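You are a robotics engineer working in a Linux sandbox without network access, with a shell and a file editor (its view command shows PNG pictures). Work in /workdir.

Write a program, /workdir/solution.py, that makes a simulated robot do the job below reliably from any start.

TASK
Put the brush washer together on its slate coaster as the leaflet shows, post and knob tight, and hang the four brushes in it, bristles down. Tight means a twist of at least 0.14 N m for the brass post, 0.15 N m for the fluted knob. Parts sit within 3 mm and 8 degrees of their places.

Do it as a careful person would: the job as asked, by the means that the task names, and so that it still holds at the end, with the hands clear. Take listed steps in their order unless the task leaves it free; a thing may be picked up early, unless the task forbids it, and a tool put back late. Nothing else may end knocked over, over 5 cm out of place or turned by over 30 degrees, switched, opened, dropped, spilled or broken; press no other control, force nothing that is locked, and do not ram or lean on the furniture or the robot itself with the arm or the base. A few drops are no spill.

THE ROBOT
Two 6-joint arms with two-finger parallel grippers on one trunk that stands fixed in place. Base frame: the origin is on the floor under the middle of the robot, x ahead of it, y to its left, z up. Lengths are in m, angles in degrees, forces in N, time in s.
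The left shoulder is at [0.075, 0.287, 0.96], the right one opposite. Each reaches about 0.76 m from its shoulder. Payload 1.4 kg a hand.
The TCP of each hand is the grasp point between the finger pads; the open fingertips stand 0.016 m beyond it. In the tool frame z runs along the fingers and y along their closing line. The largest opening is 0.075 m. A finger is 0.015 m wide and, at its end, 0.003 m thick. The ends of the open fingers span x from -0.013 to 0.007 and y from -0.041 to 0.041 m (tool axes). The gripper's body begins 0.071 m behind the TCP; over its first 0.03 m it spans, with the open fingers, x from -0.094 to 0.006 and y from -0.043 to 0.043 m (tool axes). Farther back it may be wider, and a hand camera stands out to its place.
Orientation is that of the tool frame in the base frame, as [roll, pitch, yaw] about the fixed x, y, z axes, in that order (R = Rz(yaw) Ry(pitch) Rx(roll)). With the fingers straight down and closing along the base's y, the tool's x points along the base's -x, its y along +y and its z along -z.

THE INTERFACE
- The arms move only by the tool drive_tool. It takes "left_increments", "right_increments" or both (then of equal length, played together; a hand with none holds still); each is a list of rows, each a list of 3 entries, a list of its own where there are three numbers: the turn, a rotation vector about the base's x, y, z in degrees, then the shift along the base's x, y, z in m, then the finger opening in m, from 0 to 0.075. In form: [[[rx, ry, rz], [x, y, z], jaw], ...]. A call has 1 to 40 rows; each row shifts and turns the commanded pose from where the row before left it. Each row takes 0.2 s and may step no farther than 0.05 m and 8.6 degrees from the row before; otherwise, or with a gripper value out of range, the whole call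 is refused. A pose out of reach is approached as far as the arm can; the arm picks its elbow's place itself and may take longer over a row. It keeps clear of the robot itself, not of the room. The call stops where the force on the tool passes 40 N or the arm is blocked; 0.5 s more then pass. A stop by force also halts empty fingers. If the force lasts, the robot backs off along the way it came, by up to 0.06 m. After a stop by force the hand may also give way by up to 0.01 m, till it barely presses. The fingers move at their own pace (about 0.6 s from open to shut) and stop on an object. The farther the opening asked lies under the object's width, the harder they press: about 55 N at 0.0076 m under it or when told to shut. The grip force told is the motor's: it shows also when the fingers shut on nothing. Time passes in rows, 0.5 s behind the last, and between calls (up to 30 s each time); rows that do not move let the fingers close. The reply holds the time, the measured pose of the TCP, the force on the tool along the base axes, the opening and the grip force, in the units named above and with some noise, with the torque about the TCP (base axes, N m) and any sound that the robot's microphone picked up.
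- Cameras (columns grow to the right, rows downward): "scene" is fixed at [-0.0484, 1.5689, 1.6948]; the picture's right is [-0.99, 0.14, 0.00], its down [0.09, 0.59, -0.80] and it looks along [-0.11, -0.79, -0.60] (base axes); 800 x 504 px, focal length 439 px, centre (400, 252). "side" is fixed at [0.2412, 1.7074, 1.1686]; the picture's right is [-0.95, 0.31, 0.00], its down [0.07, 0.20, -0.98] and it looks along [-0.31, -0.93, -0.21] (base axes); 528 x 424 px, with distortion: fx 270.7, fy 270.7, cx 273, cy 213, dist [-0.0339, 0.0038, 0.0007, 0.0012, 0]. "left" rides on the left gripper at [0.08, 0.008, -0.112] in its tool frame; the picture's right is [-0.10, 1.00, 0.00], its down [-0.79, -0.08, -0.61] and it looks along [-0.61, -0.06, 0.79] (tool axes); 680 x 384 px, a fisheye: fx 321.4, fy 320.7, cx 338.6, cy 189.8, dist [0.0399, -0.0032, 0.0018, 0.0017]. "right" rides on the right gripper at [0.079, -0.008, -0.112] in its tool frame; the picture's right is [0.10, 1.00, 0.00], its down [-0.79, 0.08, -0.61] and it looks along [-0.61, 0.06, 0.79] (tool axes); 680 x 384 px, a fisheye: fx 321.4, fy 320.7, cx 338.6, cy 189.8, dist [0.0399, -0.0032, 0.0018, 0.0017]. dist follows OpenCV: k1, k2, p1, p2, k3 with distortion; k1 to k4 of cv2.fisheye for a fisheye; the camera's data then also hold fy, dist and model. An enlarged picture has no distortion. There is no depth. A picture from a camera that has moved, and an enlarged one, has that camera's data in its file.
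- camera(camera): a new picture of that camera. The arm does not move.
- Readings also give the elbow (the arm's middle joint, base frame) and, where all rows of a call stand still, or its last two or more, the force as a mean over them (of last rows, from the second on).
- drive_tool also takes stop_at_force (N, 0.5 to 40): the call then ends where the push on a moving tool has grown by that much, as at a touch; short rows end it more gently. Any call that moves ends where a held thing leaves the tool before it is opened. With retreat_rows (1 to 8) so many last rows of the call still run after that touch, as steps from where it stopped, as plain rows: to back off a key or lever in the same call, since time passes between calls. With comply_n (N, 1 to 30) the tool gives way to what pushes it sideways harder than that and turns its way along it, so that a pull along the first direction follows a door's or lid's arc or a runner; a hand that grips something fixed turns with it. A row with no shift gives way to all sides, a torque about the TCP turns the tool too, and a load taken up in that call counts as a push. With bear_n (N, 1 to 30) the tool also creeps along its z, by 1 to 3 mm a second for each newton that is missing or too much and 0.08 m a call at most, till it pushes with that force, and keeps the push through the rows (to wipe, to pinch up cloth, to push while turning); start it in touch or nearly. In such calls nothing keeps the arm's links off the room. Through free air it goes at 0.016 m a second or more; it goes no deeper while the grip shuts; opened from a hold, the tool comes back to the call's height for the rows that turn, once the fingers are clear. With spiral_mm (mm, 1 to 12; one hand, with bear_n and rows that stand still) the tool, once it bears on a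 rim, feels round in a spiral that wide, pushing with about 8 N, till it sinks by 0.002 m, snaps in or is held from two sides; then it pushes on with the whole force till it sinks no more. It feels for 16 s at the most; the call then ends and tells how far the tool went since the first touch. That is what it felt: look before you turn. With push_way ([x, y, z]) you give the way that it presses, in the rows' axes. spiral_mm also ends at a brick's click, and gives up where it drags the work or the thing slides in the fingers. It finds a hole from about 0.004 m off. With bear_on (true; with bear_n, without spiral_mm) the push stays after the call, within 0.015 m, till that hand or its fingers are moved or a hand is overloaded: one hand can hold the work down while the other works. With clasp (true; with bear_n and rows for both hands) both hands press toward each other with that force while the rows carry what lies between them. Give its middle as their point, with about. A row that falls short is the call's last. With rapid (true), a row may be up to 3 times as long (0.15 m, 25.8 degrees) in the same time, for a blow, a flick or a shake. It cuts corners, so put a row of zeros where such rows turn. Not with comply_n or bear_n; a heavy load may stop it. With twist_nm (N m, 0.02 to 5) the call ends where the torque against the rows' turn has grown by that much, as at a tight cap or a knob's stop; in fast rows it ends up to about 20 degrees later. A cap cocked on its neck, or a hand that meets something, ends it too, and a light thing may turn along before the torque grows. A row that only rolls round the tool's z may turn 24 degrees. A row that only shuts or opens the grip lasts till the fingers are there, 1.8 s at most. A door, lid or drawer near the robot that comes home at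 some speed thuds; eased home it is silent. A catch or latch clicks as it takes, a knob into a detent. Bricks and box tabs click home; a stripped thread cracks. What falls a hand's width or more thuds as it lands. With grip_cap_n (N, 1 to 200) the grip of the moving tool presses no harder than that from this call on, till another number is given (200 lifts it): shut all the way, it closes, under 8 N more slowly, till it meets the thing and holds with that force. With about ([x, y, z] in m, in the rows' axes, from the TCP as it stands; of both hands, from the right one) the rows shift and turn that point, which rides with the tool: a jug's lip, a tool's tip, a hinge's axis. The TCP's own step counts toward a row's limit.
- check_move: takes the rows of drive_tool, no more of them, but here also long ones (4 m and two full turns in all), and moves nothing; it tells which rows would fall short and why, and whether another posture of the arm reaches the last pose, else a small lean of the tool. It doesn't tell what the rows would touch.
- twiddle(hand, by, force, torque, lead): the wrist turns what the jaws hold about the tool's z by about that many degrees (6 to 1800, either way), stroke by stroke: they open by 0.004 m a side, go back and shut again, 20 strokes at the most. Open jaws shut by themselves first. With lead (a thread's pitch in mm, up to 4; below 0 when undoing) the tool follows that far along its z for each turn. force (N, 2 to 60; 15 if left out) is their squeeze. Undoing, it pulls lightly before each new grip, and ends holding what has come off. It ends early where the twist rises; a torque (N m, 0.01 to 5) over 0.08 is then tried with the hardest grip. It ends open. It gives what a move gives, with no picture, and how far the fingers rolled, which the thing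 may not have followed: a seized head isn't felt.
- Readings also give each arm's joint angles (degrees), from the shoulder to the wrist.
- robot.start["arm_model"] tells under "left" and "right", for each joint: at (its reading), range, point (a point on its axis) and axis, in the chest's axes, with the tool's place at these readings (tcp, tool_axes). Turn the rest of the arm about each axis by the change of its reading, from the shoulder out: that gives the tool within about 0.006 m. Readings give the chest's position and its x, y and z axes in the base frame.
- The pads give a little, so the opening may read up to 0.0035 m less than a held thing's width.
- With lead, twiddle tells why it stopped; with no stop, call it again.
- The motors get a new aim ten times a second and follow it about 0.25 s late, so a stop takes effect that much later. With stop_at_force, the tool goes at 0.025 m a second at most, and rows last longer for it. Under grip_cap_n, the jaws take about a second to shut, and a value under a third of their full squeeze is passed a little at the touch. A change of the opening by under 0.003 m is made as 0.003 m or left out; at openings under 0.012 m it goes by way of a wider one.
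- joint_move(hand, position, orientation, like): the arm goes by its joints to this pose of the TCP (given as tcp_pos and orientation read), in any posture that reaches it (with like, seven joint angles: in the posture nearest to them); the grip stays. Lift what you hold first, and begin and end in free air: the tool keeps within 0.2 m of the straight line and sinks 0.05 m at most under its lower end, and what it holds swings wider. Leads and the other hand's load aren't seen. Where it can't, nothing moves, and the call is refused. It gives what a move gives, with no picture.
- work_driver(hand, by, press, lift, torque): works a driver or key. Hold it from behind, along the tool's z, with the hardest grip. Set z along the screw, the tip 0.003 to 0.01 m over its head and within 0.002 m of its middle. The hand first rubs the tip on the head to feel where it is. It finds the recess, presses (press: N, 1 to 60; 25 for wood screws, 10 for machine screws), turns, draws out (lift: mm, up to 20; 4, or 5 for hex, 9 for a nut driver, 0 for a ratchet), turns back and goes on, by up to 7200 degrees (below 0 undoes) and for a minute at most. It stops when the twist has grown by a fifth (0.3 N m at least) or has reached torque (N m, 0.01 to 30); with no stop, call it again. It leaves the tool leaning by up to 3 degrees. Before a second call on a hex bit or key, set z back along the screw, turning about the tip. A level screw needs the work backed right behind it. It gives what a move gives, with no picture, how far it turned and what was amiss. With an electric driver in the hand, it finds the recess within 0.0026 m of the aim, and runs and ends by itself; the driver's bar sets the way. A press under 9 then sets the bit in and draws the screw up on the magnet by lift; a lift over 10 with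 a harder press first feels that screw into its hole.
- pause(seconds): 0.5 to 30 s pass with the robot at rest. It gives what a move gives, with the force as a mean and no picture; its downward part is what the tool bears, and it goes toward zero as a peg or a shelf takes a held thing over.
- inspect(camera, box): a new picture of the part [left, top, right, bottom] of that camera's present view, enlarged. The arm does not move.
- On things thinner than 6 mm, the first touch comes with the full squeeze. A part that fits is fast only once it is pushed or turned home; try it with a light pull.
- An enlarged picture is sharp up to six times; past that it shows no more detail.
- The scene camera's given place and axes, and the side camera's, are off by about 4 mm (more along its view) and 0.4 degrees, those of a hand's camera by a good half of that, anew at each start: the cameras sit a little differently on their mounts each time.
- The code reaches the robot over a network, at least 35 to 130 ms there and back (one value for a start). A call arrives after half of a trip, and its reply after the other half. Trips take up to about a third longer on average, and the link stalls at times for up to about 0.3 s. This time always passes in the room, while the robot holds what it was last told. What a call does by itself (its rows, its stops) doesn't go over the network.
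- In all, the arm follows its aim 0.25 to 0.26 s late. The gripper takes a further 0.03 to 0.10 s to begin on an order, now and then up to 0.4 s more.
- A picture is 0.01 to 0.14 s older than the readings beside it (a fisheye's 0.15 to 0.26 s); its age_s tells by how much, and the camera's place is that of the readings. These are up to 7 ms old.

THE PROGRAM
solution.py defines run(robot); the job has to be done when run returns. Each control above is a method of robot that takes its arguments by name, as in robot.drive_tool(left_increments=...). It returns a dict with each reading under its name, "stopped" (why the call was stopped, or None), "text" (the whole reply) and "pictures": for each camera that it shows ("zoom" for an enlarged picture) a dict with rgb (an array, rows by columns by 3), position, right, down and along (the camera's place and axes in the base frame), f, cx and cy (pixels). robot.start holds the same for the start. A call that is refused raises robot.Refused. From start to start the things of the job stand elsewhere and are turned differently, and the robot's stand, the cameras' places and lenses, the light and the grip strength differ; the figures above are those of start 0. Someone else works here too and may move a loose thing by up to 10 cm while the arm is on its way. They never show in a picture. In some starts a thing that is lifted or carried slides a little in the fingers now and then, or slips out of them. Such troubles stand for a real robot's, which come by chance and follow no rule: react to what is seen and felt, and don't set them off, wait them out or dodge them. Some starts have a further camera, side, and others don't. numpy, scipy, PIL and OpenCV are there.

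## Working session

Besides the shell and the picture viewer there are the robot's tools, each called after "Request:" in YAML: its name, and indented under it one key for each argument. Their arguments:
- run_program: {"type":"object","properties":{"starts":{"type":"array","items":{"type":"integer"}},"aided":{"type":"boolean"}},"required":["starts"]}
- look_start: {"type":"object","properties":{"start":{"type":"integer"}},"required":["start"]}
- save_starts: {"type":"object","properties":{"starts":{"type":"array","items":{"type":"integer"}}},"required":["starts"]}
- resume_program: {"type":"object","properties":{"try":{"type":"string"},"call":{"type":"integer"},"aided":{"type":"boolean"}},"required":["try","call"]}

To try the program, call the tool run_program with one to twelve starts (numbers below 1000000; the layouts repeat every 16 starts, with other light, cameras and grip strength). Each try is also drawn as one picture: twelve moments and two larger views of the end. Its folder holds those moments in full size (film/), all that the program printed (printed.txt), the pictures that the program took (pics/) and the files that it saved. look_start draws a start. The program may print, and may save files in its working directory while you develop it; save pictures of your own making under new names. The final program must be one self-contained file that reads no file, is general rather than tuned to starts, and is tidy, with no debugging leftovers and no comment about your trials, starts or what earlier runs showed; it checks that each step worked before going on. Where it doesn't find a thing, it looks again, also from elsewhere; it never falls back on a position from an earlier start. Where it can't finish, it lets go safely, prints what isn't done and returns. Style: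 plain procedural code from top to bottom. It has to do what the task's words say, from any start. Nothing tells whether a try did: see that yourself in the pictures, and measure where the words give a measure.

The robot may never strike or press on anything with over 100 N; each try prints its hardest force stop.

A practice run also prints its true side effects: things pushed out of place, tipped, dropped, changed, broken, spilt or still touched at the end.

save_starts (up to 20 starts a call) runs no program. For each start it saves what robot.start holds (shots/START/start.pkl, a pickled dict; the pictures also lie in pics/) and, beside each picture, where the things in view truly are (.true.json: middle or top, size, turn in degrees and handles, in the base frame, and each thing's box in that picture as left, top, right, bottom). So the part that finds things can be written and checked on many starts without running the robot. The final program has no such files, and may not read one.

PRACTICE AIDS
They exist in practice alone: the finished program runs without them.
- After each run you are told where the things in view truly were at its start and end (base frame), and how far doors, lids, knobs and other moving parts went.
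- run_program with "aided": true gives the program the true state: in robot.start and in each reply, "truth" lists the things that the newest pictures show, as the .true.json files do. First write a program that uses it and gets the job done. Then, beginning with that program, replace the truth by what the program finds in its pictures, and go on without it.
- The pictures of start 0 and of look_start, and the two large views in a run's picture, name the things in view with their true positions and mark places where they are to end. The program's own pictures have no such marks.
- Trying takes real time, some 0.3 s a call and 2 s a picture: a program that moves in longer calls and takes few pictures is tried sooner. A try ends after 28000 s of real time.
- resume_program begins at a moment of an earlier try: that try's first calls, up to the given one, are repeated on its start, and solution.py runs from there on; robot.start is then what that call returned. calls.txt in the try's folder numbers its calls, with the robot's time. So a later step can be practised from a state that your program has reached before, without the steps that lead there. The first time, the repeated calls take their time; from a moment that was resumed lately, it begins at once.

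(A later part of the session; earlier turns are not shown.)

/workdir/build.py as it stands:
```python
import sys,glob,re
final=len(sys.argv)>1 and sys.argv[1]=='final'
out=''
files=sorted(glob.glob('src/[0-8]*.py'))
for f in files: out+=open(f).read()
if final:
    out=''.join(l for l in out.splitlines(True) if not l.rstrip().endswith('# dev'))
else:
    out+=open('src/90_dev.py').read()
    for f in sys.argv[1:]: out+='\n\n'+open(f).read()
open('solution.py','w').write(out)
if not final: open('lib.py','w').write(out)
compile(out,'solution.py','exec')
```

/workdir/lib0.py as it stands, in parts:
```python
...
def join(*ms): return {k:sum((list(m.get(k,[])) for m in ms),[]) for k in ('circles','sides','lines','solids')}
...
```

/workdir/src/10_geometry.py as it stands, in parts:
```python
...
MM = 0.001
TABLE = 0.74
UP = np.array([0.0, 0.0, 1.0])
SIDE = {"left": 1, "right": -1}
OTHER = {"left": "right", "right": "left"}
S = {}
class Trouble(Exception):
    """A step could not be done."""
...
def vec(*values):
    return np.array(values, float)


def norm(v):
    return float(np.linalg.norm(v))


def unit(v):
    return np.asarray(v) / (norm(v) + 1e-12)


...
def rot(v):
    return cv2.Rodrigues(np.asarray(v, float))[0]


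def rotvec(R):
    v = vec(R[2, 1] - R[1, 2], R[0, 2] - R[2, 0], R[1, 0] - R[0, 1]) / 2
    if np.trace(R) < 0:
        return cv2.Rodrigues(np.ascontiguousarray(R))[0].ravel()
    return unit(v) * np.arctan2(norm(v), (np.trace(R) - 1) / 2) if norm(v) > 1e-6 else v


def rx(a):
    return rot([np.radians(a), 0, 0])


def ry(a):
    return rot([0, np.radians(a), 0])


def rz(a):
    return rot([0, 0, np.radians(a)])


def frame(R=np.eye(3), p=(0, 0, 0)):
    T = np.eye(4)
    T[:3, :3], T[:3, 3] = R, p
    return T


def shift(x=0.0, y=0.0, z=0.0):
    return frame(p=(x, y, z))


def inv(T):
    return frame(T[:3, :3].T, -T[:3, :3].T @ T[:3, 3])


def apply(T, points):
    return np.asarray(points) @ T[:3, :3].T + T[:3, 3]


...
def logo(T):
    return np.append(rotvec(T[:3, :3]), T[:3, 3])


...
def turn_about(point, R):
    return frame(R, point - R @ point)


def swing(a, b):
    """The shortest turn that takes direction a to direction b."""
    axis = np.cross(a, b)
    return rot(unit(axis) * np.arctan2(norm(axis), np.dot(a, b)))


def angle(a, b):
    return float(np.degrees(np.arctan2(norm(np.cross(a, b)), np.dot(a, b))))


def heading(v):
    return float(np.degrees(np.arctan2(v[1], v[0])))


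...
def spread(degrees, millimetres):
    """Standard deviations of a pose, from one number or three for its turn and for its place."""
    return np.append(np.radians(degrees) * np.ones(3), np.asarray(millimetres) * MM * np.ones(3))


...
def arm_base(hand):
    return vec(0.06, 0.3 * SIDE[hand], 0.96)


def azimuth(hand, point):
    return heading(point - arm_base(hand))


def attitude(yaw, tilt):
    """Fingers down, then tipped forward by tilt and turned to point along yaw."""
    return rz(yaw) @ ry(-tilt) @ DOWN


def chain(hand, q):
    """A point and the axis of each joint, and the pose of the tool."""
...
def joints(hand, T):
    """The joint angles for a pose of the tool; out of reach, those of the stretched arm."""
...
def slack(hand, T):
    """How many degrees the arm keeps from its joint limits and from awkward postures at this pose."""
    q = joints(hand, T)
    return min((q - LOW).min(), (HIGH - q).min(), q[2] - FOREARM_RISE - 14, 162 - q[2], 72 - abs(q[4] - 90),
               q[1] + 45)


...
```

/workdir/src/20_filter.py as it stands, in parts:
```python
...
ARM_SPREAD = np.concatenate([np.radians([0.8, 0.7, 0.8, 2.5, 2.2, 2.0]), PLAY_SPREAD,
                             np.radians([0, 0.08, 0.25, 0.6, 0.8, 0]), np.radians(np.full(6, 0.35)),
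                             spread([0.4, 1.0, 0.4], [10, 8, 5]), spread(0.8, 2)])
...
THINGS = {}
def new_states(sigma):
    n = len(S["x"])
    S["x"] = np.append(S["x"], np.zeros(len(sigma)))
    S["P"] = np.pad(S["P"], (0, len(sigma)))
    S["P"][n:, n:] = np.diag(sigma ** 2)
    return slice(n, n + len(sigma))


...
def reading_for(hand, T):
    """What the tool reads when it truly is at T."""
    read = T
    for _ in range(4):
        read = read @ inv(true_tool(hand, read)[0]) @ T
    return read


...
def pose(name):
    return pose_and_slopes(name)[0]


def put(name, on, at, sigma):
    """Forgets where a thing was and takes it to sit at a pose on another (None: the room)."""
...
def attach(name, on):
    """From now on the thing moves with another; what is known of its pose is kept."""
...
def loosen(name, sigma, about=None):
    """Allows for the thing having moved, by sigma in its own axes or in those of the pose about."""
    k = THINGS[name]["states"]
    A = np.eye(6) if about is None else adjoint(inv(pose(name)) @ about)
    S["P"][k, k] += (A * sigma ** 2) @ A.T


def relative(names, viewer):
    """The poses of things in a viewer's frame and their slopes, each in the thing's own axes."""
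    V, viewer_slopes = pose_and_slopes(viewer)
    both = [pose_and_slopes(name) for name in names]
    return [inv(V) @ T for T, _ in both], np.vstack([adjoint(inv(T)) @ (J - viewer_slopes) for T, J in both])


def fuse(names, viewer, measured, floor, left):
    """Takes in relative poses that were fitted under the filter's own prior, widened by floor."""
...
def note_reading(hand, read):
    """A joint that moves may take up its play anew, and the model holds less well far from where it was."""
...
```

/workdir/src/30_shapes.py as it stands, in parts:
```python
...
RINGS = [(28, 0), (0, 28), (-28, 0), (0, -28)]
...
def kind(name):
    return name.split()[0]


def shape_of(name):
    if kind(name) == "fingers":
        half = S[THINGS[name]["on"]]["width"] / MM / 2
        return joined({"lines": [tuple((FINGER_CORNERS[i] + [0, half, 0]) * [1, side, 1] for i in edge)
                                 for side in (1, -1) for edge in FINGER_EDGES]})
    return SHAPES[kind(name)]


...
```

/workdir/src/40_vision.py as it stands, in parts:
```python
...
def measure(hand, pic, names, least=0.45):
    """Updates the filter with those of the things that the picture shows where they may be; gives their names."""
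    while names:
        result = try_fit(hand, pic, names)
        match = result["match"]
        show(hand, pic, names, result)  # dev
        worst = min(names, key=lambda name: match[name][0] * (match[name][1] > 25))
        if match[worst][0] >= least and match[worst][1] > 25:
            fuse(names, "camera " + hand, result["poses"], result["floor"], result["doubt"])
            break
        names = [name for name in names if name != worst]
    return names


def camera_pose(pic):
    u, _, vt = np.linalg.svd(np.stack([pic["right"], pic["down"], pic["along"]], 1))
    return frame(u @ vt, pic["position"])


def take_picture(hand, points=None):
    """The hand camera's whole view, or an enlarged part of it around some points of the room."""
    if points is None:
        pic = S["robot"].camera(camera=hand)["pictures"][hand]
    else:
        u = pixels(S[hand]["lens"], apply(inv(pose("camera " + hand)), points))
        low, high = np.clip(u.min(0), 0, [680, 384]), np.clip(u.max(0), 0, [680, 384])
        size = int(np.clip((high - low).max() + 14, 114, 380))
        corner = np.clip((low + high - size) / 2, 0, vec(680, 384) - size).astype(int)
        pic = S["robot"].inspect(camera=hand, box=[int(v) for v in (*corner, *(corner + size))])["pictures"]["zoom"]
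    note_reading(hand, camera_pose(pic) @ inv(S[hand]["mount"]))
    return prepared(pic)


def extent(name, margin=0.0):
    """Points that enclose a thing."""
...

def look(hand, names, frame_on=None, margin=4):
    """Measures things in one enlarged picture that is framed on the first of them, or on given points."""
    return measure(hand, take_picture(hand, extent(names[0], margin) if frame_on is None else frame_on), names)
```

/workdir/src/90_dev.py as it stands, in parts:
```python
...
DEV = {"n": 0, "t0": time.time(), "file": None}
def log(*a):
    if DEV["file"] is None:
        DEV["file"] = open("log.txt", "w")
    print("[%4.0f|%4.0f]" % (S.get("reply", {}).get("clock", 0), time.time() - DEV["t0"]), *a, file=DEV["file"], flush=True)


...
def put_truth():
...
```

```bash
cd /workdir && cat > src/45_clearance.py <<'E'


# ---------------------------------------------------------------- keeping clear

def beads(corners, step, radius=0.0):
    """Balls (x, y, z, radius) along a line through corners."""
    points = np.concatenate([np.linspace(a, b, int(norm(np.subtract(b, a)) / step) + 2)
                             for a, b in zip(corners, corners[1:])])
    return np.column_stack([points, np.full(len(points), radius)])


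FINGER_BALLS = np.concatenate([
    beads([(6, 0, -71), (6, 0, 16), (-7, 0, 16), (-25, 0, -8), (-55, 0, -38), (-90, 0, -71)], 5),
    beads([(6, 20, -71), (6, 20, -42), (6, 7.5, -12), (6, 2.7, 16), (-7, 2.7, 16), (-25, 4, -8), (-55, 6, -38)], 5)]) * MM
BODY_BALLS = np.concatenate([
    beads([(x, y, -86) for x, y in ((-82, -31), (-82, 31), (-6, 31), (-6, -31), (-82, -31))], 16, 17),
    beads([(-44, 0, -108), (-44, 0, -175)], 22, 38), beads([(0, 0, -126), (70, 0, -126)], 16, 12),
    [[82, 0, -115, 22]]]) * MM
BAR_FRONT, BAR_TOP = 0.143, 0.872


def moved_balls(T, balls):
    return np.column_stack([apply(T, balls[:, :3]), balls[:, 3]])


def hand_balls(T, jaw):
    finger = FINGER_BALLS + [0, jaw / 2, 0, 0]
    return moved_balls(T, np.concatenate([BODY_BALLS, finger, finger * [1, -1, 1, 1]]))


def link_balls(hand, T):
    """The upper arm with its foot, and the forearm with the wrist."""
    points = chain(hand, joints(hand, T))[0]
    bend = (points[2] + points[3]) / 2 + 0.02 * UP
    return (beads([points[0] - 0.06 * UP, points[1], points[2]], 0.04, 0.042),
            beads([points[2], bend, points[3], points[4]], 0.04, 0.044))


def thing_balls(name, T):
    balls = []
    for x, y, _, r, foot, top in shape_of(name)["tubes"]:
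        if r > 8:
            a = np.linspace(0, 2 * np.pi, int(r / 2) + 4)
            balls += [np.column_stack([x + r * np.cos(a), y + r * np.sin(a), z + 0 * a, 0 * a]) for z in (foot, top)]
        else:
            balls.append(beads([(x, y, foot), (x, y, top)], 8, r))
    return moved_balls(T, np.concatenate(balls) * MM)


def gap_between(a, b):
    return float((np.linalg.norm(a[:, None, :3] - b[:, :3], axis=2) - a[:, 3:] - b[:, 3]).min())


def gap_to_thing(balls, name, T):
    if np.linalg.norm(balls[:, :3] - T[:3, 3], axis=1).min() > 0.25:
        return 0.1
    p = apply(inv(T), balls[:, :3])
    x, y, inner, outer, foot, top = (np.array(shape_of(name)["tubes"]) * MM).T[:, :, None]
    r = np.hypot(p[:, 0] - x, p[:, 1] - y)
    across = np.maximum(r - outer, np.where(inner > 0.02, inner - r, -1))
    along = np.maximum(foot - p[:, 2], p[:, 2] - top)
    gap = np.hypot(np.maximum(across, 0), np.maximum(along, 0)) + np.minimum(np.maximum(across, along), 0)
    return float((gap - balls[:, 3]).min())


def parts():
    return [name for name in THINGS if kind(name) not in ("camera", "fingers") and not THINGS[name].get("lost")]


def surroundings(hand, without=(), other_arm=True):
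    """What a hand has to keep clear of: the poses of the parts and the balls of the other arm."""
    other = OTHER[hand]
    things = {name: pose(name) for name in parts() if name not in without and name != S[hand]["holds"]}
    arm = np.concatenate([hand_balls(pose(other), 0.075)[::3], moved_balls(pose(other), BODY_BALLS),
                          *link_balls(other, pose(other))])
    return {"things": things, "arm": arm if other_arm else None}


def clearance(hand, T, jaw, room, load=None):
    """The least gap that the hand at T, and a load of balls in its frame, leave to anything."""
    balls, (upper, fore) = hand_balls(T, jaw), link_balls(hand, T)
    body = balls[:len(BODY_BALLS)]
    gaps = [gap_between(body, upper) - 0.005, gap_between(body[-1:], fore) + 0.005]
    balls = np.concatenate([balls, fore] + ([] if load is None else [moved_balls(T, load)]))
    gaps += [(balls[:, 2] - balls[:, 3]).min() - TABLE,
             (np.maximum(balls[:, 0] - BAR_FRONT, balls[:, 2] - BAR_TOP) - balls[:, 3]).min() - 0.012]
    gaps += [gap_to_thing(balls, name, at) for name, at in room["things"].items()]
    if room["arm"] is not None:
        gaps.append(gap_between(np.concatenate([body, balls[len(body)::6], fore]), room["arm"]) - 0.02)
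    return min(gaps)


def load_of(hand):
    name = S[hand]["holds"]
    return thing_balls(name, inv(pose(hand)) @ pose(name)) if name else None
E
cat > src/50_motion.py <<'E'


# ---------------------------------------------------------------- moving

def tool_reading(reply, hand):
    roll, pitch, yaw = reply[hand + "_orientation"]
    return frame(rz(yaw) @ ry(pitch) @ rx(roll), reply[hand + "_tcp_pos"])


def take_reply(reply):
    S["reply"] = reply
    for hand in SIDE:
        note_reading(hand, tool_reading(reply, hand))
        S[hand]["width"] = max(0.0, reply[hand + "_gripper_width"])
    return reply


def rows_through(start, poses, jaw, step, turn):
    rows = []
    for A, B in zip([start] + poses, poses):
        spin, way = np.degrees(rotvec(B[:3, :3] @ A[:3, :3].T)), B[:3, 3] - A[:3, 3]
        count = int(max(1, np.ceil(norm(way) / step), np.ceil(norm(spin) / turn)))
        rows += [[(spin / count).tolist(), (way / count).tolist(), jaw]] * count
    return rows


def drive(hand, poses, jaw=None, rest=0, step=0.04, turn=8.4, **options):
    """Sends the commanded pose (as it reads) through poses; tells why the arm stopped, if it did."""
    arm = S[hand]
    arm["jaw"] = arm["jaw"] if jaw is None else float(np.clip(jaw, 0, 0.075))
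    rows = rows_through(arm["aim"], poses, arm["jaw"], step, turn) + [[[0, 0, 0], [0, 0, 0], arm["jaw"]]] * rest
    arm["aim"] = poses[-1] if poses else arm["aim"]
    for first in range(0, len(rows), 40):
        reply = take_reply(S["robot"].drive_tool(**{hand + "_increments": rows[first:first + 40]}, **options))
        far = norm(arm["aim"][:3, 3] - arm["read"][:3, 3]) > 0.03 and first + 40 >= len(rows)
        if reply["stopped"] or far:
            log("  stopped", hand, reply["stopped"], far, (arm["aim"][:3, 3] - arm["read"][:3, 3]) / MM, reply["text"][:300])  # dev
            arm["aim"] = arm["read"]
            return reply["stopped"] or "fell short"
    return None


def set_jaw(hand, jaw):
    drive(hand, [], jaw, rest=1)


def move(hand, T, jaw=None, step=0.02, **options):
    """Goes straight to a true pose."""
    return drive(hand, [reading_for(hand, T)], jaw, step=step, **options)


def nudge(hand, way, spin=(0, 0, 0), point=None, **options):
    """Shifts the command by way and turns it by spin about a point."""
    aim = S[hand]["aim"]
    lever = np.zeros(3) if point is None else pose(hand)[:3, 3] - point
    return drive(hand, [frame(rot(spin) @ aim[:3, :3], aim[:3, 3] + way + np.cross(spin, lever))], step=0.008, **options)


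def settle(hand, T, within=0.8 * MM, point=(0, 0, 0), tries=5, height=1.0):
    """Makes up for the joints' friction till a point of the tool's frame is where T would have it."""
    for turn in range(tries + 1):
        now = pose(hand)
        way, spin = apply(T, point) - apply(now, point), rotvec(T[:3, :3] @ now[:3, :3].T)
        done = norm(way * [1, 1, 1 / height]) < within and norm(spin) < np.radians(1.2)
        if done or turn == tries or norm(S[hand]["aim"][:3, 3] - S[hand]["read"][:3, 3]) > 0.02:
            return done
        nudge(hand, way, spin * (norm(spin) > np.radians(0.6)), apply(now, point))


def by_joints(hand, stops):
    """Poses along straight lines in joint space through the stops."""
    poses = []
    for A, B in zip(stops, stops[1:]):
        a, b = joints(hand, A), joints(hand, B)
        count = int(max(norm(B[:3, 3] - A[:3, 3]) / 0.028, abs(b - a).max() / 6.5,
                        np.degrees(norm(rotvec(B[:3, :3] @ A[:3, :3].T))) / 7)) + 1
        poses += [chain(hand, a + (b - a) * (i + 1) / count)[2] for i in range(count)]
    return poses


def raised(hand, T, height):
    """The pose at least so high, and drawn in as far as the arm's reach needs."""
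    for back in np.arange(0, 0.2, 0.015):
        way = max(0, height - T[2, 3]) * UP - back * rz(azimuth(hand, T[:3, 3]))[:, 0]
        if slack(hand, shift(*way) @ T) > 2:
            return shift(*way) @ T
    return T


def route(hand, goal, jaw, margin=0.02):
    """The lowest way to the goal that keeps clear of everything, or failing that the clearest one."""
    start, room, load = pose(hand), surroundings(hand), load_of(hand)
    ends = [(T, clearance(hand, T, jaw, room, load)) for T in (start, goal)]
    low = min(start[2, 3], goal[2, 3])
    ways = [[]] + [[raised(hand, start, z), raised(hand, goal, z)] for z in np.arange(low + 0.02, 1.1, 0.025)]
    ways += [[raised(hand, start, z), frame(attitude(azimuth(hand, T[:3, 3]), 30), arm_base(hand) + vec(0, 0, z - 0.96)
                                            + 0.36 * rz(azimuth(hand, T[:3, 3]))[:, 0]), raised(hand, goal, z)]
             for z in (0.98, 1.06) for T in (start, goal)]
    best = -1, None
    for way in ways:
        poses, worst = by_joints(hand, [start] + way + [goal]), 1
        for T in poses:
            wanted = min([margin] + [gap - 0.002 + 0.15 * norm(T[:3, 3] - end[:3, 3]) for end, gap in ends])
            worst = min(worst, clearance(hand, T, jaw, room, load) - wanted)
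            if worst < best[0]:
                break
        if worst >= 0:
            return poses
        best = max(best, (worst, poses), key=lambda item: item[0])
    log("  no clear route", best[0])  # dev
    if best[0] < -0.6 * margin:
        raise Trouble("no clear way for the %s arm" % hand)
    return best[1]


def park_pose(hand):
    return frame(attitude(45 * SIDE[hand], 20), vec(0.3, 0.53 * SIDE[hand], 1.0))


def travel(hand, goal, jaw=None):
    """Takes the hand to a true pose through free air; the other arm first makes way if need be."""
    other = OTHER[hand]
    width = S[hand]["width"] if jaw is None else max(jaw, S[hand]["width"])
    arm_only = dict(surroundings(hand), things={})
    if not S[other]["holds"] and any(
            clearance(hand, T, width, arm_only) < min(0.03, clearance(hand, T, width, dict(arm_only, arm=None)))
            for T in by_joints(hand, [pose(hand), goal])[::-2]):
        drive(other, [reading_for(other, T) for T in route(other, park_pose(other), S[other]["width"])], step=0.05)
    return drive(hand, [reading_for(hand, T) for T in route(hand, goal, width)], jaw, rest=1, step=0.05)


def begin(robot):
    S.clear()
    THINGS.clear()
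    S.update(robot=robot, x=np.zeros(0), P=np.zeros((0, 0)))
    for hand, side in SIDE.items():
        read, pic = tool_reading(robot.start, hand), robot.start["pictures"][hand]
        S[hand] = {"states": new_states(ARM_SPREAD), "read": read, "aim": read, "jaw": 0.075, "holds": None,
                   "lens": {key: value for key, value in pic.items() if key != "rgb"},
                   "mount": inv(read) @ camera_pose(pic)}
        along = unit([-0.609, -0.0597 * side, 0.791])
        down = unit(np.cross(along, [-0.0975 * side, 0.9952, 0]))
        mount = frame(np.stack([np.cross(down, along), down, along], 1), [0.0795, 0.0077 * side, -0.1121])
        put("camera " + hand, hand, mount, spread(0.2, [1.5, 1.5, 3.2]))
        put("fingers " + hand, hand, np.eye(4), np.zeros(6))
    take_reply(robot.start)
E
```

```text
(no output)
```

```bash
cd /workdir && cat > src/60_handling.py <<'E'


# ---------------------------------------------------------------- taking and placing parts

# Per part, in mm: its width in the grip, the fingers' play round it, how far beyond the TCP its axis lies,
# and the height of that point; what it sits on, at what height, and at what height it first meets it.
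GRIP = {"pot": (8, 24, 4, 46), "sieve": (18, 20, 6, 32), "post": (16, 22, 4, 40), "holder": (22, 22, 11, 12),
        "knob": (26, 22, 8, 2.5), "brush": (11.5, 16, 7, 132)}
SEAT = {"pot": ("coaster", 16, 23), "sieve": ("pot", 4, 56), "post": ("pot", 44, 55), "holder": ("post", 52, 85),
        "knob": ("post", 74, 85), "brush": ("holder", -66, 10)}


def opening(name):
    width, play = GRIP[kind(name)][:2]
    return (width + play) * MM


def grasp(name, lean, spin):
    """The tool's pose in a part's frame, its fingers leaning so far from the part's axis."""
    depth, height = GRIP[kind(name)][2:]
    if kind(name) in ("holder", "knob"):
        height += depth * np.cos(np.radians(lean)) + 6 * abs(np.sin(np.radians(lean)))
    return frame(attitude(spin, lean), (0, 0, height * MM)) @ shift(z=-depth * MM)


def seat(name, lift=0.0):
    """Where a part belongs, or that far above."""
    on, height, _ = SEAT[kind(name)]
    x, y = RINGS[THINGS[name]["ring"]] if kind(name) == "brush" else (0, 0)
    return pose(on) @ shift(x * MM, y * MM, height * MM + lift)


def entry(name):
    return (SEAT[kind(name)][2] - SEAT[kind(name)][1]) * MM


def cost_of(hand, poses, jaw, room, least=0.001):
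    """How awkward it is to pass through these poses; infinite where it can't be done."""
    free = min(slack(hand, T) for T in poses)
    gap = min(clearance(hand, T, jaw, room) for T in poses) if free > 3 else -1
    if gap < least:
        return np.inf
    q = joints(hand, poses[0])
    return max(0, 16 - free) / 6 + max(0, 0.012 - gap) / 0.006 + (q[5] / 80) ** 2 + ((q[4] - 90) / 50) ** 2


def spins(name):
    return np.arange(0, 360, 60 if kind(name) == "post" else 15)


def takes(hand, name, lean, room):
    """The ways to take a part where it is, each with its cost."""
    at = pose(name)
    for spin in spins(name):
        T = at @ grasp(name, lean, spin)
        yield cost_of(hand, [T, T @ shift(z=-0.03), T @ shift(z=-0.06), shift(z=0.04) @ T], opening(name), room), spin


def gives(hand, name, lean, room):
    """The ways to put a part in its place, each with its cost and the heading of the fingers."""
    jaw = (GRIP[kind(name)][0] + 8) * MM
    for yaw in range(0, 360, 15):
        poses = [frame(p=seat(name, lift)[:3, 3]) @ grasp(name, lean, yaw) for lift in (0, entry(name) + 0.02)]
        yield cost_of(hand, poses, jaw, room), yaw


def plan_carry(name):
    options = []
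    for hand in SIDE:
        room = surroundings(hand, [name], other_arm=False)
        for lean in range(10, 60, 5):
            (take, spin), (give, yaw) = min(takes(hand, name, lean, room)), min(gives(hand, name, lean, room))
            options.append((take + give + ((lean - 20) / 25) ** 2, hand, lean, spin, yaw))
    log("plan", name, min(options))  # dev
    if min(options)[0] == np.inf:
        raise Trouble("no way to carry the " + name)
    return min(options)[1:]


def in_hand(hand, name):
    """Takes a part to be gripped, and so to lie midway between the pads."""
    attach(name, hand)
    at = THINGS[name]["at"]
    point = apply(at, inv(at)[2, 3] * UP)
    at = shift(y=-point[1]) @ turn_about(point, swing(at[:3, 2], at[:3, 2] * [1, 0, 1])) @ at
    put(name, hand, at, np.zeros(6))
    loosen(name, spread([0.5, 1.5, 0.5], [1.2, 0.3, 1.2]), pose(hand))
    S[hand]["holds"] = name


def pick(hand, name, lean, spin):
    G = grasp(name, lean, spin)
    travel(hand, pose(name) @ G @ shift(z=-0.06), opening(name))
    if not look(hand, [name]):
        raise Trouble("lost the " + name)
    move(hand, pose(name) @ G @ shift(z=-0.01))
    look(hand, [name])
    settle(hand, pose(name) @ G, 1.2 * MM)
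    set_jaw(hand, 0)
    log("gripped", name, S[hand]["width"], logo(inv(pose(name) @ G) @ pose(hand)) * ([57.3] * 3 + [1000] * 3))  # dev
    in_hand(hand, name)
    move(hand, shift(z=0.04) @ pose(hand), step=0.012)
    loosen(name, spread([0, 3, 0], [2, 0, 2]), pose(hand))
    look(hand, [name])


def tool_for(hand, name, target):
    """The tool's pose that lines the held part's axis up with a target, turned about it as it is now."""
    now = pose(name)
    return frame(swing(now[:3, 2], target[:3, 2]) @ now[:3, :3], target[:3, 3]) @ inv(now) @ pose(hand)


def miss(name):
    """How far a part is from its place: sideways, upward and in degrees."""
    off = inv(seat(name)) @ pose(name)
    return norm(off[:2, 3]), off[2, 3], angle(off[:3, 2], UP)


def step_to(hand, name, lift):
    T, now = tool_for(hand, name, seat(name, lift)), pose(hand)
    spin = rotvec(T[:3, :3] @ now[:3, :3].T)
    nudge(hand, seat(name, lift)[:3, 3] - pose(name)[:3, 3], spin * (norm(spin) > np.radians(0.5)), pose(name)[:3, 3])
    off = inv(seat(name)) @ pose(name)  # dev
    log("   step", "%.1f" % (lift / MM), off[:3, 3] / MM, "%.1f" % miss(name)[2], "lag", (S[hand]["aim"] - S[hand]["read"])[:3, 3] / MM, S["reply"][hand + "_ft_force"])  # dev


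def stack(name):
    """The parts that a part comes to sit on, from the top down."""
    below = SEAT[kind(name)][0]
    return [below] + (stack(below) if below in SEAT else [])


def look_at_joint(hand, name):
    names = [name] + stack(name)[:2]
    return look(hand, names, np.concatenate([extent(part, 3) for part in (name, names[1 + (names[1] == "post")])]))


def bring_over(hand, name, lean, yaw):
    over = frame(p=seat(name, entry(name) + 0.02)[:3, 3]) @ grasp(name, lean, yaw)
    travel(hand, over)
    loosen(name, spread([0.2, 3, 0.2], [2, 0, 2]), pose(hand))
    look_at_joint(hand, name)
    for lift in (0.012, 0.008):
        step_to(hand, name, entry(name) + lift)
    look_at_joint(hand, name)
    for lift in (0.005, 0.003):
        step_to(hand, name, entry(name) + lift)
    for _ in range(4):
        look_at_joint(hand, name)
        if miss(name)[0] < 0.8 * MM:
            break
        step_to(hand, name, entry(name) + 0.002)


def let_go(hand, name, on):
    set_jaw(hand, (GRIP[kind(name)][0] + 10) * MM)
    S[hand]["holds"] = None
    attach(name, on)
    loosen(name, spread([1, 1, 1], 1.0))
    move(hand, shift(z=0.02) @ pose(hand) @ shift(z=-0.03))


def place(name):
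    hand, lean, spin, yaw = plan_carry(name)
    pick(hand, name, lean, spin)
    bring_over(hand, name, lean, yaw)
    for lift in np.append(entry(name) - 0.003, np.linspace(entry(name) - 0.003, -0.001, 4)[1:]):
        step_to(hand, name, lift)
    look_at_joint(hand, name)
    let_go(hand, name, SEAT[kind(name)][0])
    look_at_joint(hand, name)
    log("placed", name, miss(name))  # dev
    on, height, _ = SEAT[kind(name)]
    at = inv(pose(on)) @ pose(name)
    put(name, on, frame(rz(heading(at[:3, 0])), (0, 0, height * MM)), spread([0.2, 0.2, 2 * (name == "holder")], [0.6, 0.6, 0.2]))
    return hand
E
python3 - <<'E'
import re
p='/workdir/src/40_vision.py'; s=open(p).read()
s=s.replace('''        pic = S["robot"].camera(camera=hand)["pictures"][hand]
''','''        reply = S["robot"].camera(camera=hand)
''').replace('''        pic = S["robot"].inspect(camera=hand, box=[int(v) for v in (*corner, *(corner + size))])["pictures"]["zoom"]
''','''        reply = S["robot"].inspect(camera=hand, box=[int(v) for v in (*corner, *(corner + size))])
    pic = reply["pictures"][hand if points is None else "zoom"]
    DEV["truth"] = reply.get("truth")  # dev
''').replace('''def look(hand, names, frame_on=None, margin=4):
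    """Measures things in one enlarged picture that is framed on the first of them, or on given points."""
    return measure(hand, take_picture(hand, extent(names[0], margin) if frame_on is None else frame_on), names)''','''def doubt_of(name, viewer):
    """By how much the place of a thing may be off as a viewer sees it (one standard deviation)."""
    G = relative([name], viewer)[1][3:]
    return float(np.sqrt(np.linalg.eigvalsh(G @ S["P"] @ G.T)[-1]))


def look(hand, names, frame_on=None):
    """Measures things in one enlarged picture that is framed on the first of them, or on given points."""
    if frame_on is None:
        frame_on = extent(names[0], 3 + 2 * doubt_of(names[0], "camera " + hand) / MM)
    return measure(hand, take_picture(hand, frame_on), names)''').replace('''            fuse(names, "camera " + hand, result["poses"], result["floor"], result["doubt"])
''','''            fuse(names, "camera " + hand, result["poses"], result["floor"], result["doubt"])
            against_truth(names)  # dev
''')
open(p,'w').write(s)
p='/workdir/src/90_dev.py'; s=open(p).read()
s+='''

WORDS = {"post": "brass", "brush": "wash", "block": "block"}
CENTRE = {"coaster": 11.5, "pot": 28, "sieve": 20, "post": 42.5, "holder": 11, "knob": 9.5, "brush": 85, "block": 12}


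def against_truth(names):
    if not DEV.get("truth"):
        return
    out = []
    for n in names:
        if kind(n) in CENTRE:
            c = apply(pose(n), [0, 0, CENTRE[kind(n)] * MM])
            ts = [t for t in DEV["truth"] if WORDS.get(kind(n), kind(n)) in t["name"]]
            if ts:
                t = min(ts, key=lambda t: norm(c - t["centre"]))
                out.append("%s %s z%.0f tilt %.0f/%s yaw %s" % (n, np.round((c - t["centre"]) / MM), t["foot_top_z"][0] / MM, angle(pose(n)[:3, 2], UP), t["tilt"], t["yaw"]))
    log("         truth:", " | ".join(out))


def checkpoint(tag):
    state = {k: v for k, v in S.items() if k not in ("robot", "reply")}
    pickle.dump((state, THINGS, S["reply"]["clock"]), open("ck_%s.pkl" % tag, "wb"))
    log("CHECKPOINT", tag, "clock", S["reply"]["clock"])


def restore(robot, blob):
    import base64, zlib
    state, things, _ = pickle.loads(zlib.decompress(base64.b64decode(blob)))
    S.update(state, robot=robot, reply=robot.start)
    THINGS.update(things)
'''
open(p,'w').write(s)
E
cat > dev/x2.py <<'E'
def view_pose(hand, point, R, dist, up=16):
    a = np.radians(37.6 - up)
    return frame(R, point - R @ (vec(-np.sin(a), 0, np.cos(a)) * dist + [0.0795, 0, -0.112]))
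def dev_survey():
    for h in SIDE:
        for az, tilt in ((-25, 5), (15, 15)):
            az = az * SIDE[h]
            T = frame(attitude(az, tilt), arm_base(h) + rz(az)[:, 0] * 0.33 + vec(0, 0, 0.0))
            travel(h, T)
            pic = take_picture(h)
            measure(h, pic, ["fingers " + h])
            measure(h, pic, [n for n in parts() if n != "block"])
        measure(h, take_picture(h, apply(pose(h), [[0, .045, .01], [0, -.045, .01]])), ["fingers " + h])
def run(robot):
    begin(robot); put_truth()
    dev_survey()
    place("pot")
    checkpoint("pot")
    place("sieve")
    checkpoint("sieve")
    hand, lean, spin, yaw = plan_carry("post")
    pick(hand, "post", lean, spin)
    bring_over(hand, "post", lean, yaw + 45)
    checkpoint("over")
    for lift in (9, 7, 6): 
        step_to(hand, "post", lift * MM)
    look_at_joint(hand, "post")
    checkpoint("on")
E
python3 build.py dev/x2.py
```

```text
(no output)
```

Request:
run_program:
  starts: [4,12,1]
  aided: true

```text
start 4: the program ran to its end; ended at 85 s after 89 calls; force stops 0; side effects: bw post is still touched; picture: runs/008_start4/film.png
truly, at the start (base frame, m): slate coaster middle [0.385, 0.06, 0.751], turned -43.0 degrees; steel rinsing pot middle [0.331, 0.241, 0.768], turned 101.0 degrees; sieve plate middle [0.472, 0.268, 0.76], turned 76.0 degrees; brush holder middle [0.361, 0.384, 0.751], turned 165.0 degrees; wash brush middle [0.554, -0.111, 0.76], turned -92.0 degrees; wash brush middle [0.552, -0.154, 0.76], turned -92.0 degrees; wash brush middle [0.55, -0.198, 0.76], turned -92.0 degrees; wash brush middle [0.548, -0.242, 0.76], turned -92.0 degrees; brass post middle [0.522, 0.371, 0.788], turned -130.0 degrees; fluted knob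 middle [0.601, -0.001, 0.749], turned 171.0 degrees; post block middle [0.522, 0.371, 0.752], turned -130.0 degrees; brush rest middle [0.551, -0.176, 0.751], turned -2.0 degrees
truly, at the end (base frame, m): slate coaster middle [0.385, 0.06, 0.751], turned -43.0 degrees; steel rinsing pot middle [0.384, 0.06, 0.784], turned 90.0 degrees; sieve plate middle [0.385, 0.06, 0.78], turned 40.0 degrees; brush holder middle [0.361, 0.384, 0.751], turned 165.0 degrees; wash brush middle [0.554, -0.111, 0.76], turned -92.0 degrees; wash brush middle [0.552, -0.154, 0.76], turned -92.0 degrees; wash brush middle [0.55, -0.198, 0.76], turned -92.0 degrees; wash brush middle [0.548, -0.242, 0.76], turned -92.0 degrees; brass post middle [0.384, 0.06, 0.849], turned -135.0 degrees; fluted knob middle [0.601, -0.001, 0.749], turned 171.0 degrees; brush rest middle [0.551, -0.176, 0.751], turned -2.0 degrees; post block middle [0.515, 0.37, 0.752], turned -130.0 degrees; leaflet middle [0.717, 0.271, 0.873], turned -91.0 degrees

start 12: the program ran to its end; ended at 90 s after 94 calls; force stops 0; side effects: bw post is still touched; picture: runs/008_start12/film.png
truly, at the start (base frame, m): slate coaster middle [0.455, -0.025, 0.751], turned 94.0 degrees; steel rinsing pot middle [0.358, 0.245, 0.768], turned -5.0 degrees; sieve plate middle [0.5, 0.206, 0.76], turned -160.0 degrees; brush holder middle [0.572, 0.521, 0.751], turned -167.0 degrees; wash brush middle [0.451, -0.188, 0.76], turned -83.0 degrees; wash brush middle [0.456, -0.232, 0.76], turned -83.0 degrees; wash brush middle [0.461, -0.275, 0.76], turned -83.0 degrees; wash brush middle [0.467, -0.319, 0.76], turned -83.0 degrees; brass post middle [0.42, 0.421, 0.788], turned -115.0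 degrees; fluted knob middle [0.558, 0.062, 0.749], turned -175.0 degrees; brush rest middle [0.459, -0.253, 0.751], turned 7.0 degrees; post block middle [0.42, 0.421, 0.752], turned -115.0 degrees
truly, at the end (base frame, m): slate coaster middle [0.455, -0.025, 0.751], turned 94.0 degrees; steel rinsing pot middle [0.455, -0.026, 0.784], turned -45.0 degrees; sieve plate middle [0.456, -0.026, 0.78], turned 165.0 degrees; brush holder middle [0.572, 0.521, 0.751], turned -167.0 degrees; wash brush middle [0.451, -0.188, 0.76], turned -83.0 degrees; wash brush middle [0.456, -0.232, 0.76], turned -83.0 degrees; wash brush middle [0.461, -0.275, 0.76], turned -83.0 degrees; wash brush middle [0.467, -0.319, 0.76], turned -83.0 degrees; brass post middle [0.455, -0.026, 0.849], turned -147.0 degrees; fluted knob middle [0.558, 0.062, 0.749], turned -175.0 degrees; brush rest middle [0.459, -0.253, 0.751], turned 7.0 degrees; leaflet middle [0.735, 0.236, 0.873], turned -82.0 degrees

start 1: the program ran to its end; ended at 86 s after 92 calls; force stops 0; side effects: bw post is still touched; picture: runs/008_start1/film.png
truly, at the start (base frame, m): slate coaster middle [0.323, 0.071, 0.751], turned 25.0 degrees; steel rinsing pot middle [0.283, 0.27, 0.768], turned 178.0 degrees; sieve plate middle [0.54, 0.122, 0.76], turned 137.0 degrees; brush holder middle [0.369, 0.433, 0.751], turned -172.0 degrees; wash brush middle [0.422, -0.112, 0.76], turned -85.0 degrees; wash brush middle [0.426, -0.156, 0.76], turned -85.0 degrees; wash brush middle [0.429, -0.2, 0.76], turned -85.0 degrees; wash brush middle [0.433, -0.244, 0.76], turned -85.0 degrees; brass post middle [0.466, 0.339, 0.788], turned -52.0 degrees; fluted knob middle [0.579, -0.057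, 0.749], turned -153.0 degrees; post block middle [0.466, 0.339, 0.752], turned -52.0 degrees; brush rest middle [0.427, -0.178, 0.751], turned 5.0 degrees
truly, at the end (base frame, m): slate coaster middle [0.323, 0.071, 0.751], turned 25.0 degrees; steel rinsing pot middle [0.323, 0.07, 0.784], turned 165.0 degrees; sieve plate middle [0.323, 0.07, 0.78], turned 109.0 degrees; brush holder middle [0.369, 0.433, 0.751], turned -172.0 degrees; wash brush middle [0.422, -0.112, 0.76], turned -85.0 degrees; wash brush middle [0.426, -0.156, 0.76], turned -85.0 degrees; wash brush middle [0.429, -0.2, 0.76], turned -85.0 degrees; wash brush middle [0.433, -0.244, 0.76], turned -85.0 degrees; brass post middle [0.322, 0.07, 0.85], turned -30.0 degrees; fluted knob middle [0.579, -0.057, 0.749], turned -153.0 degrees; brush rest middle [0.427, -0.178, 0.751], turned 5.0 degrees; post block middle [0.461, 0.339, 0.752], turned -52.0 degrees
```

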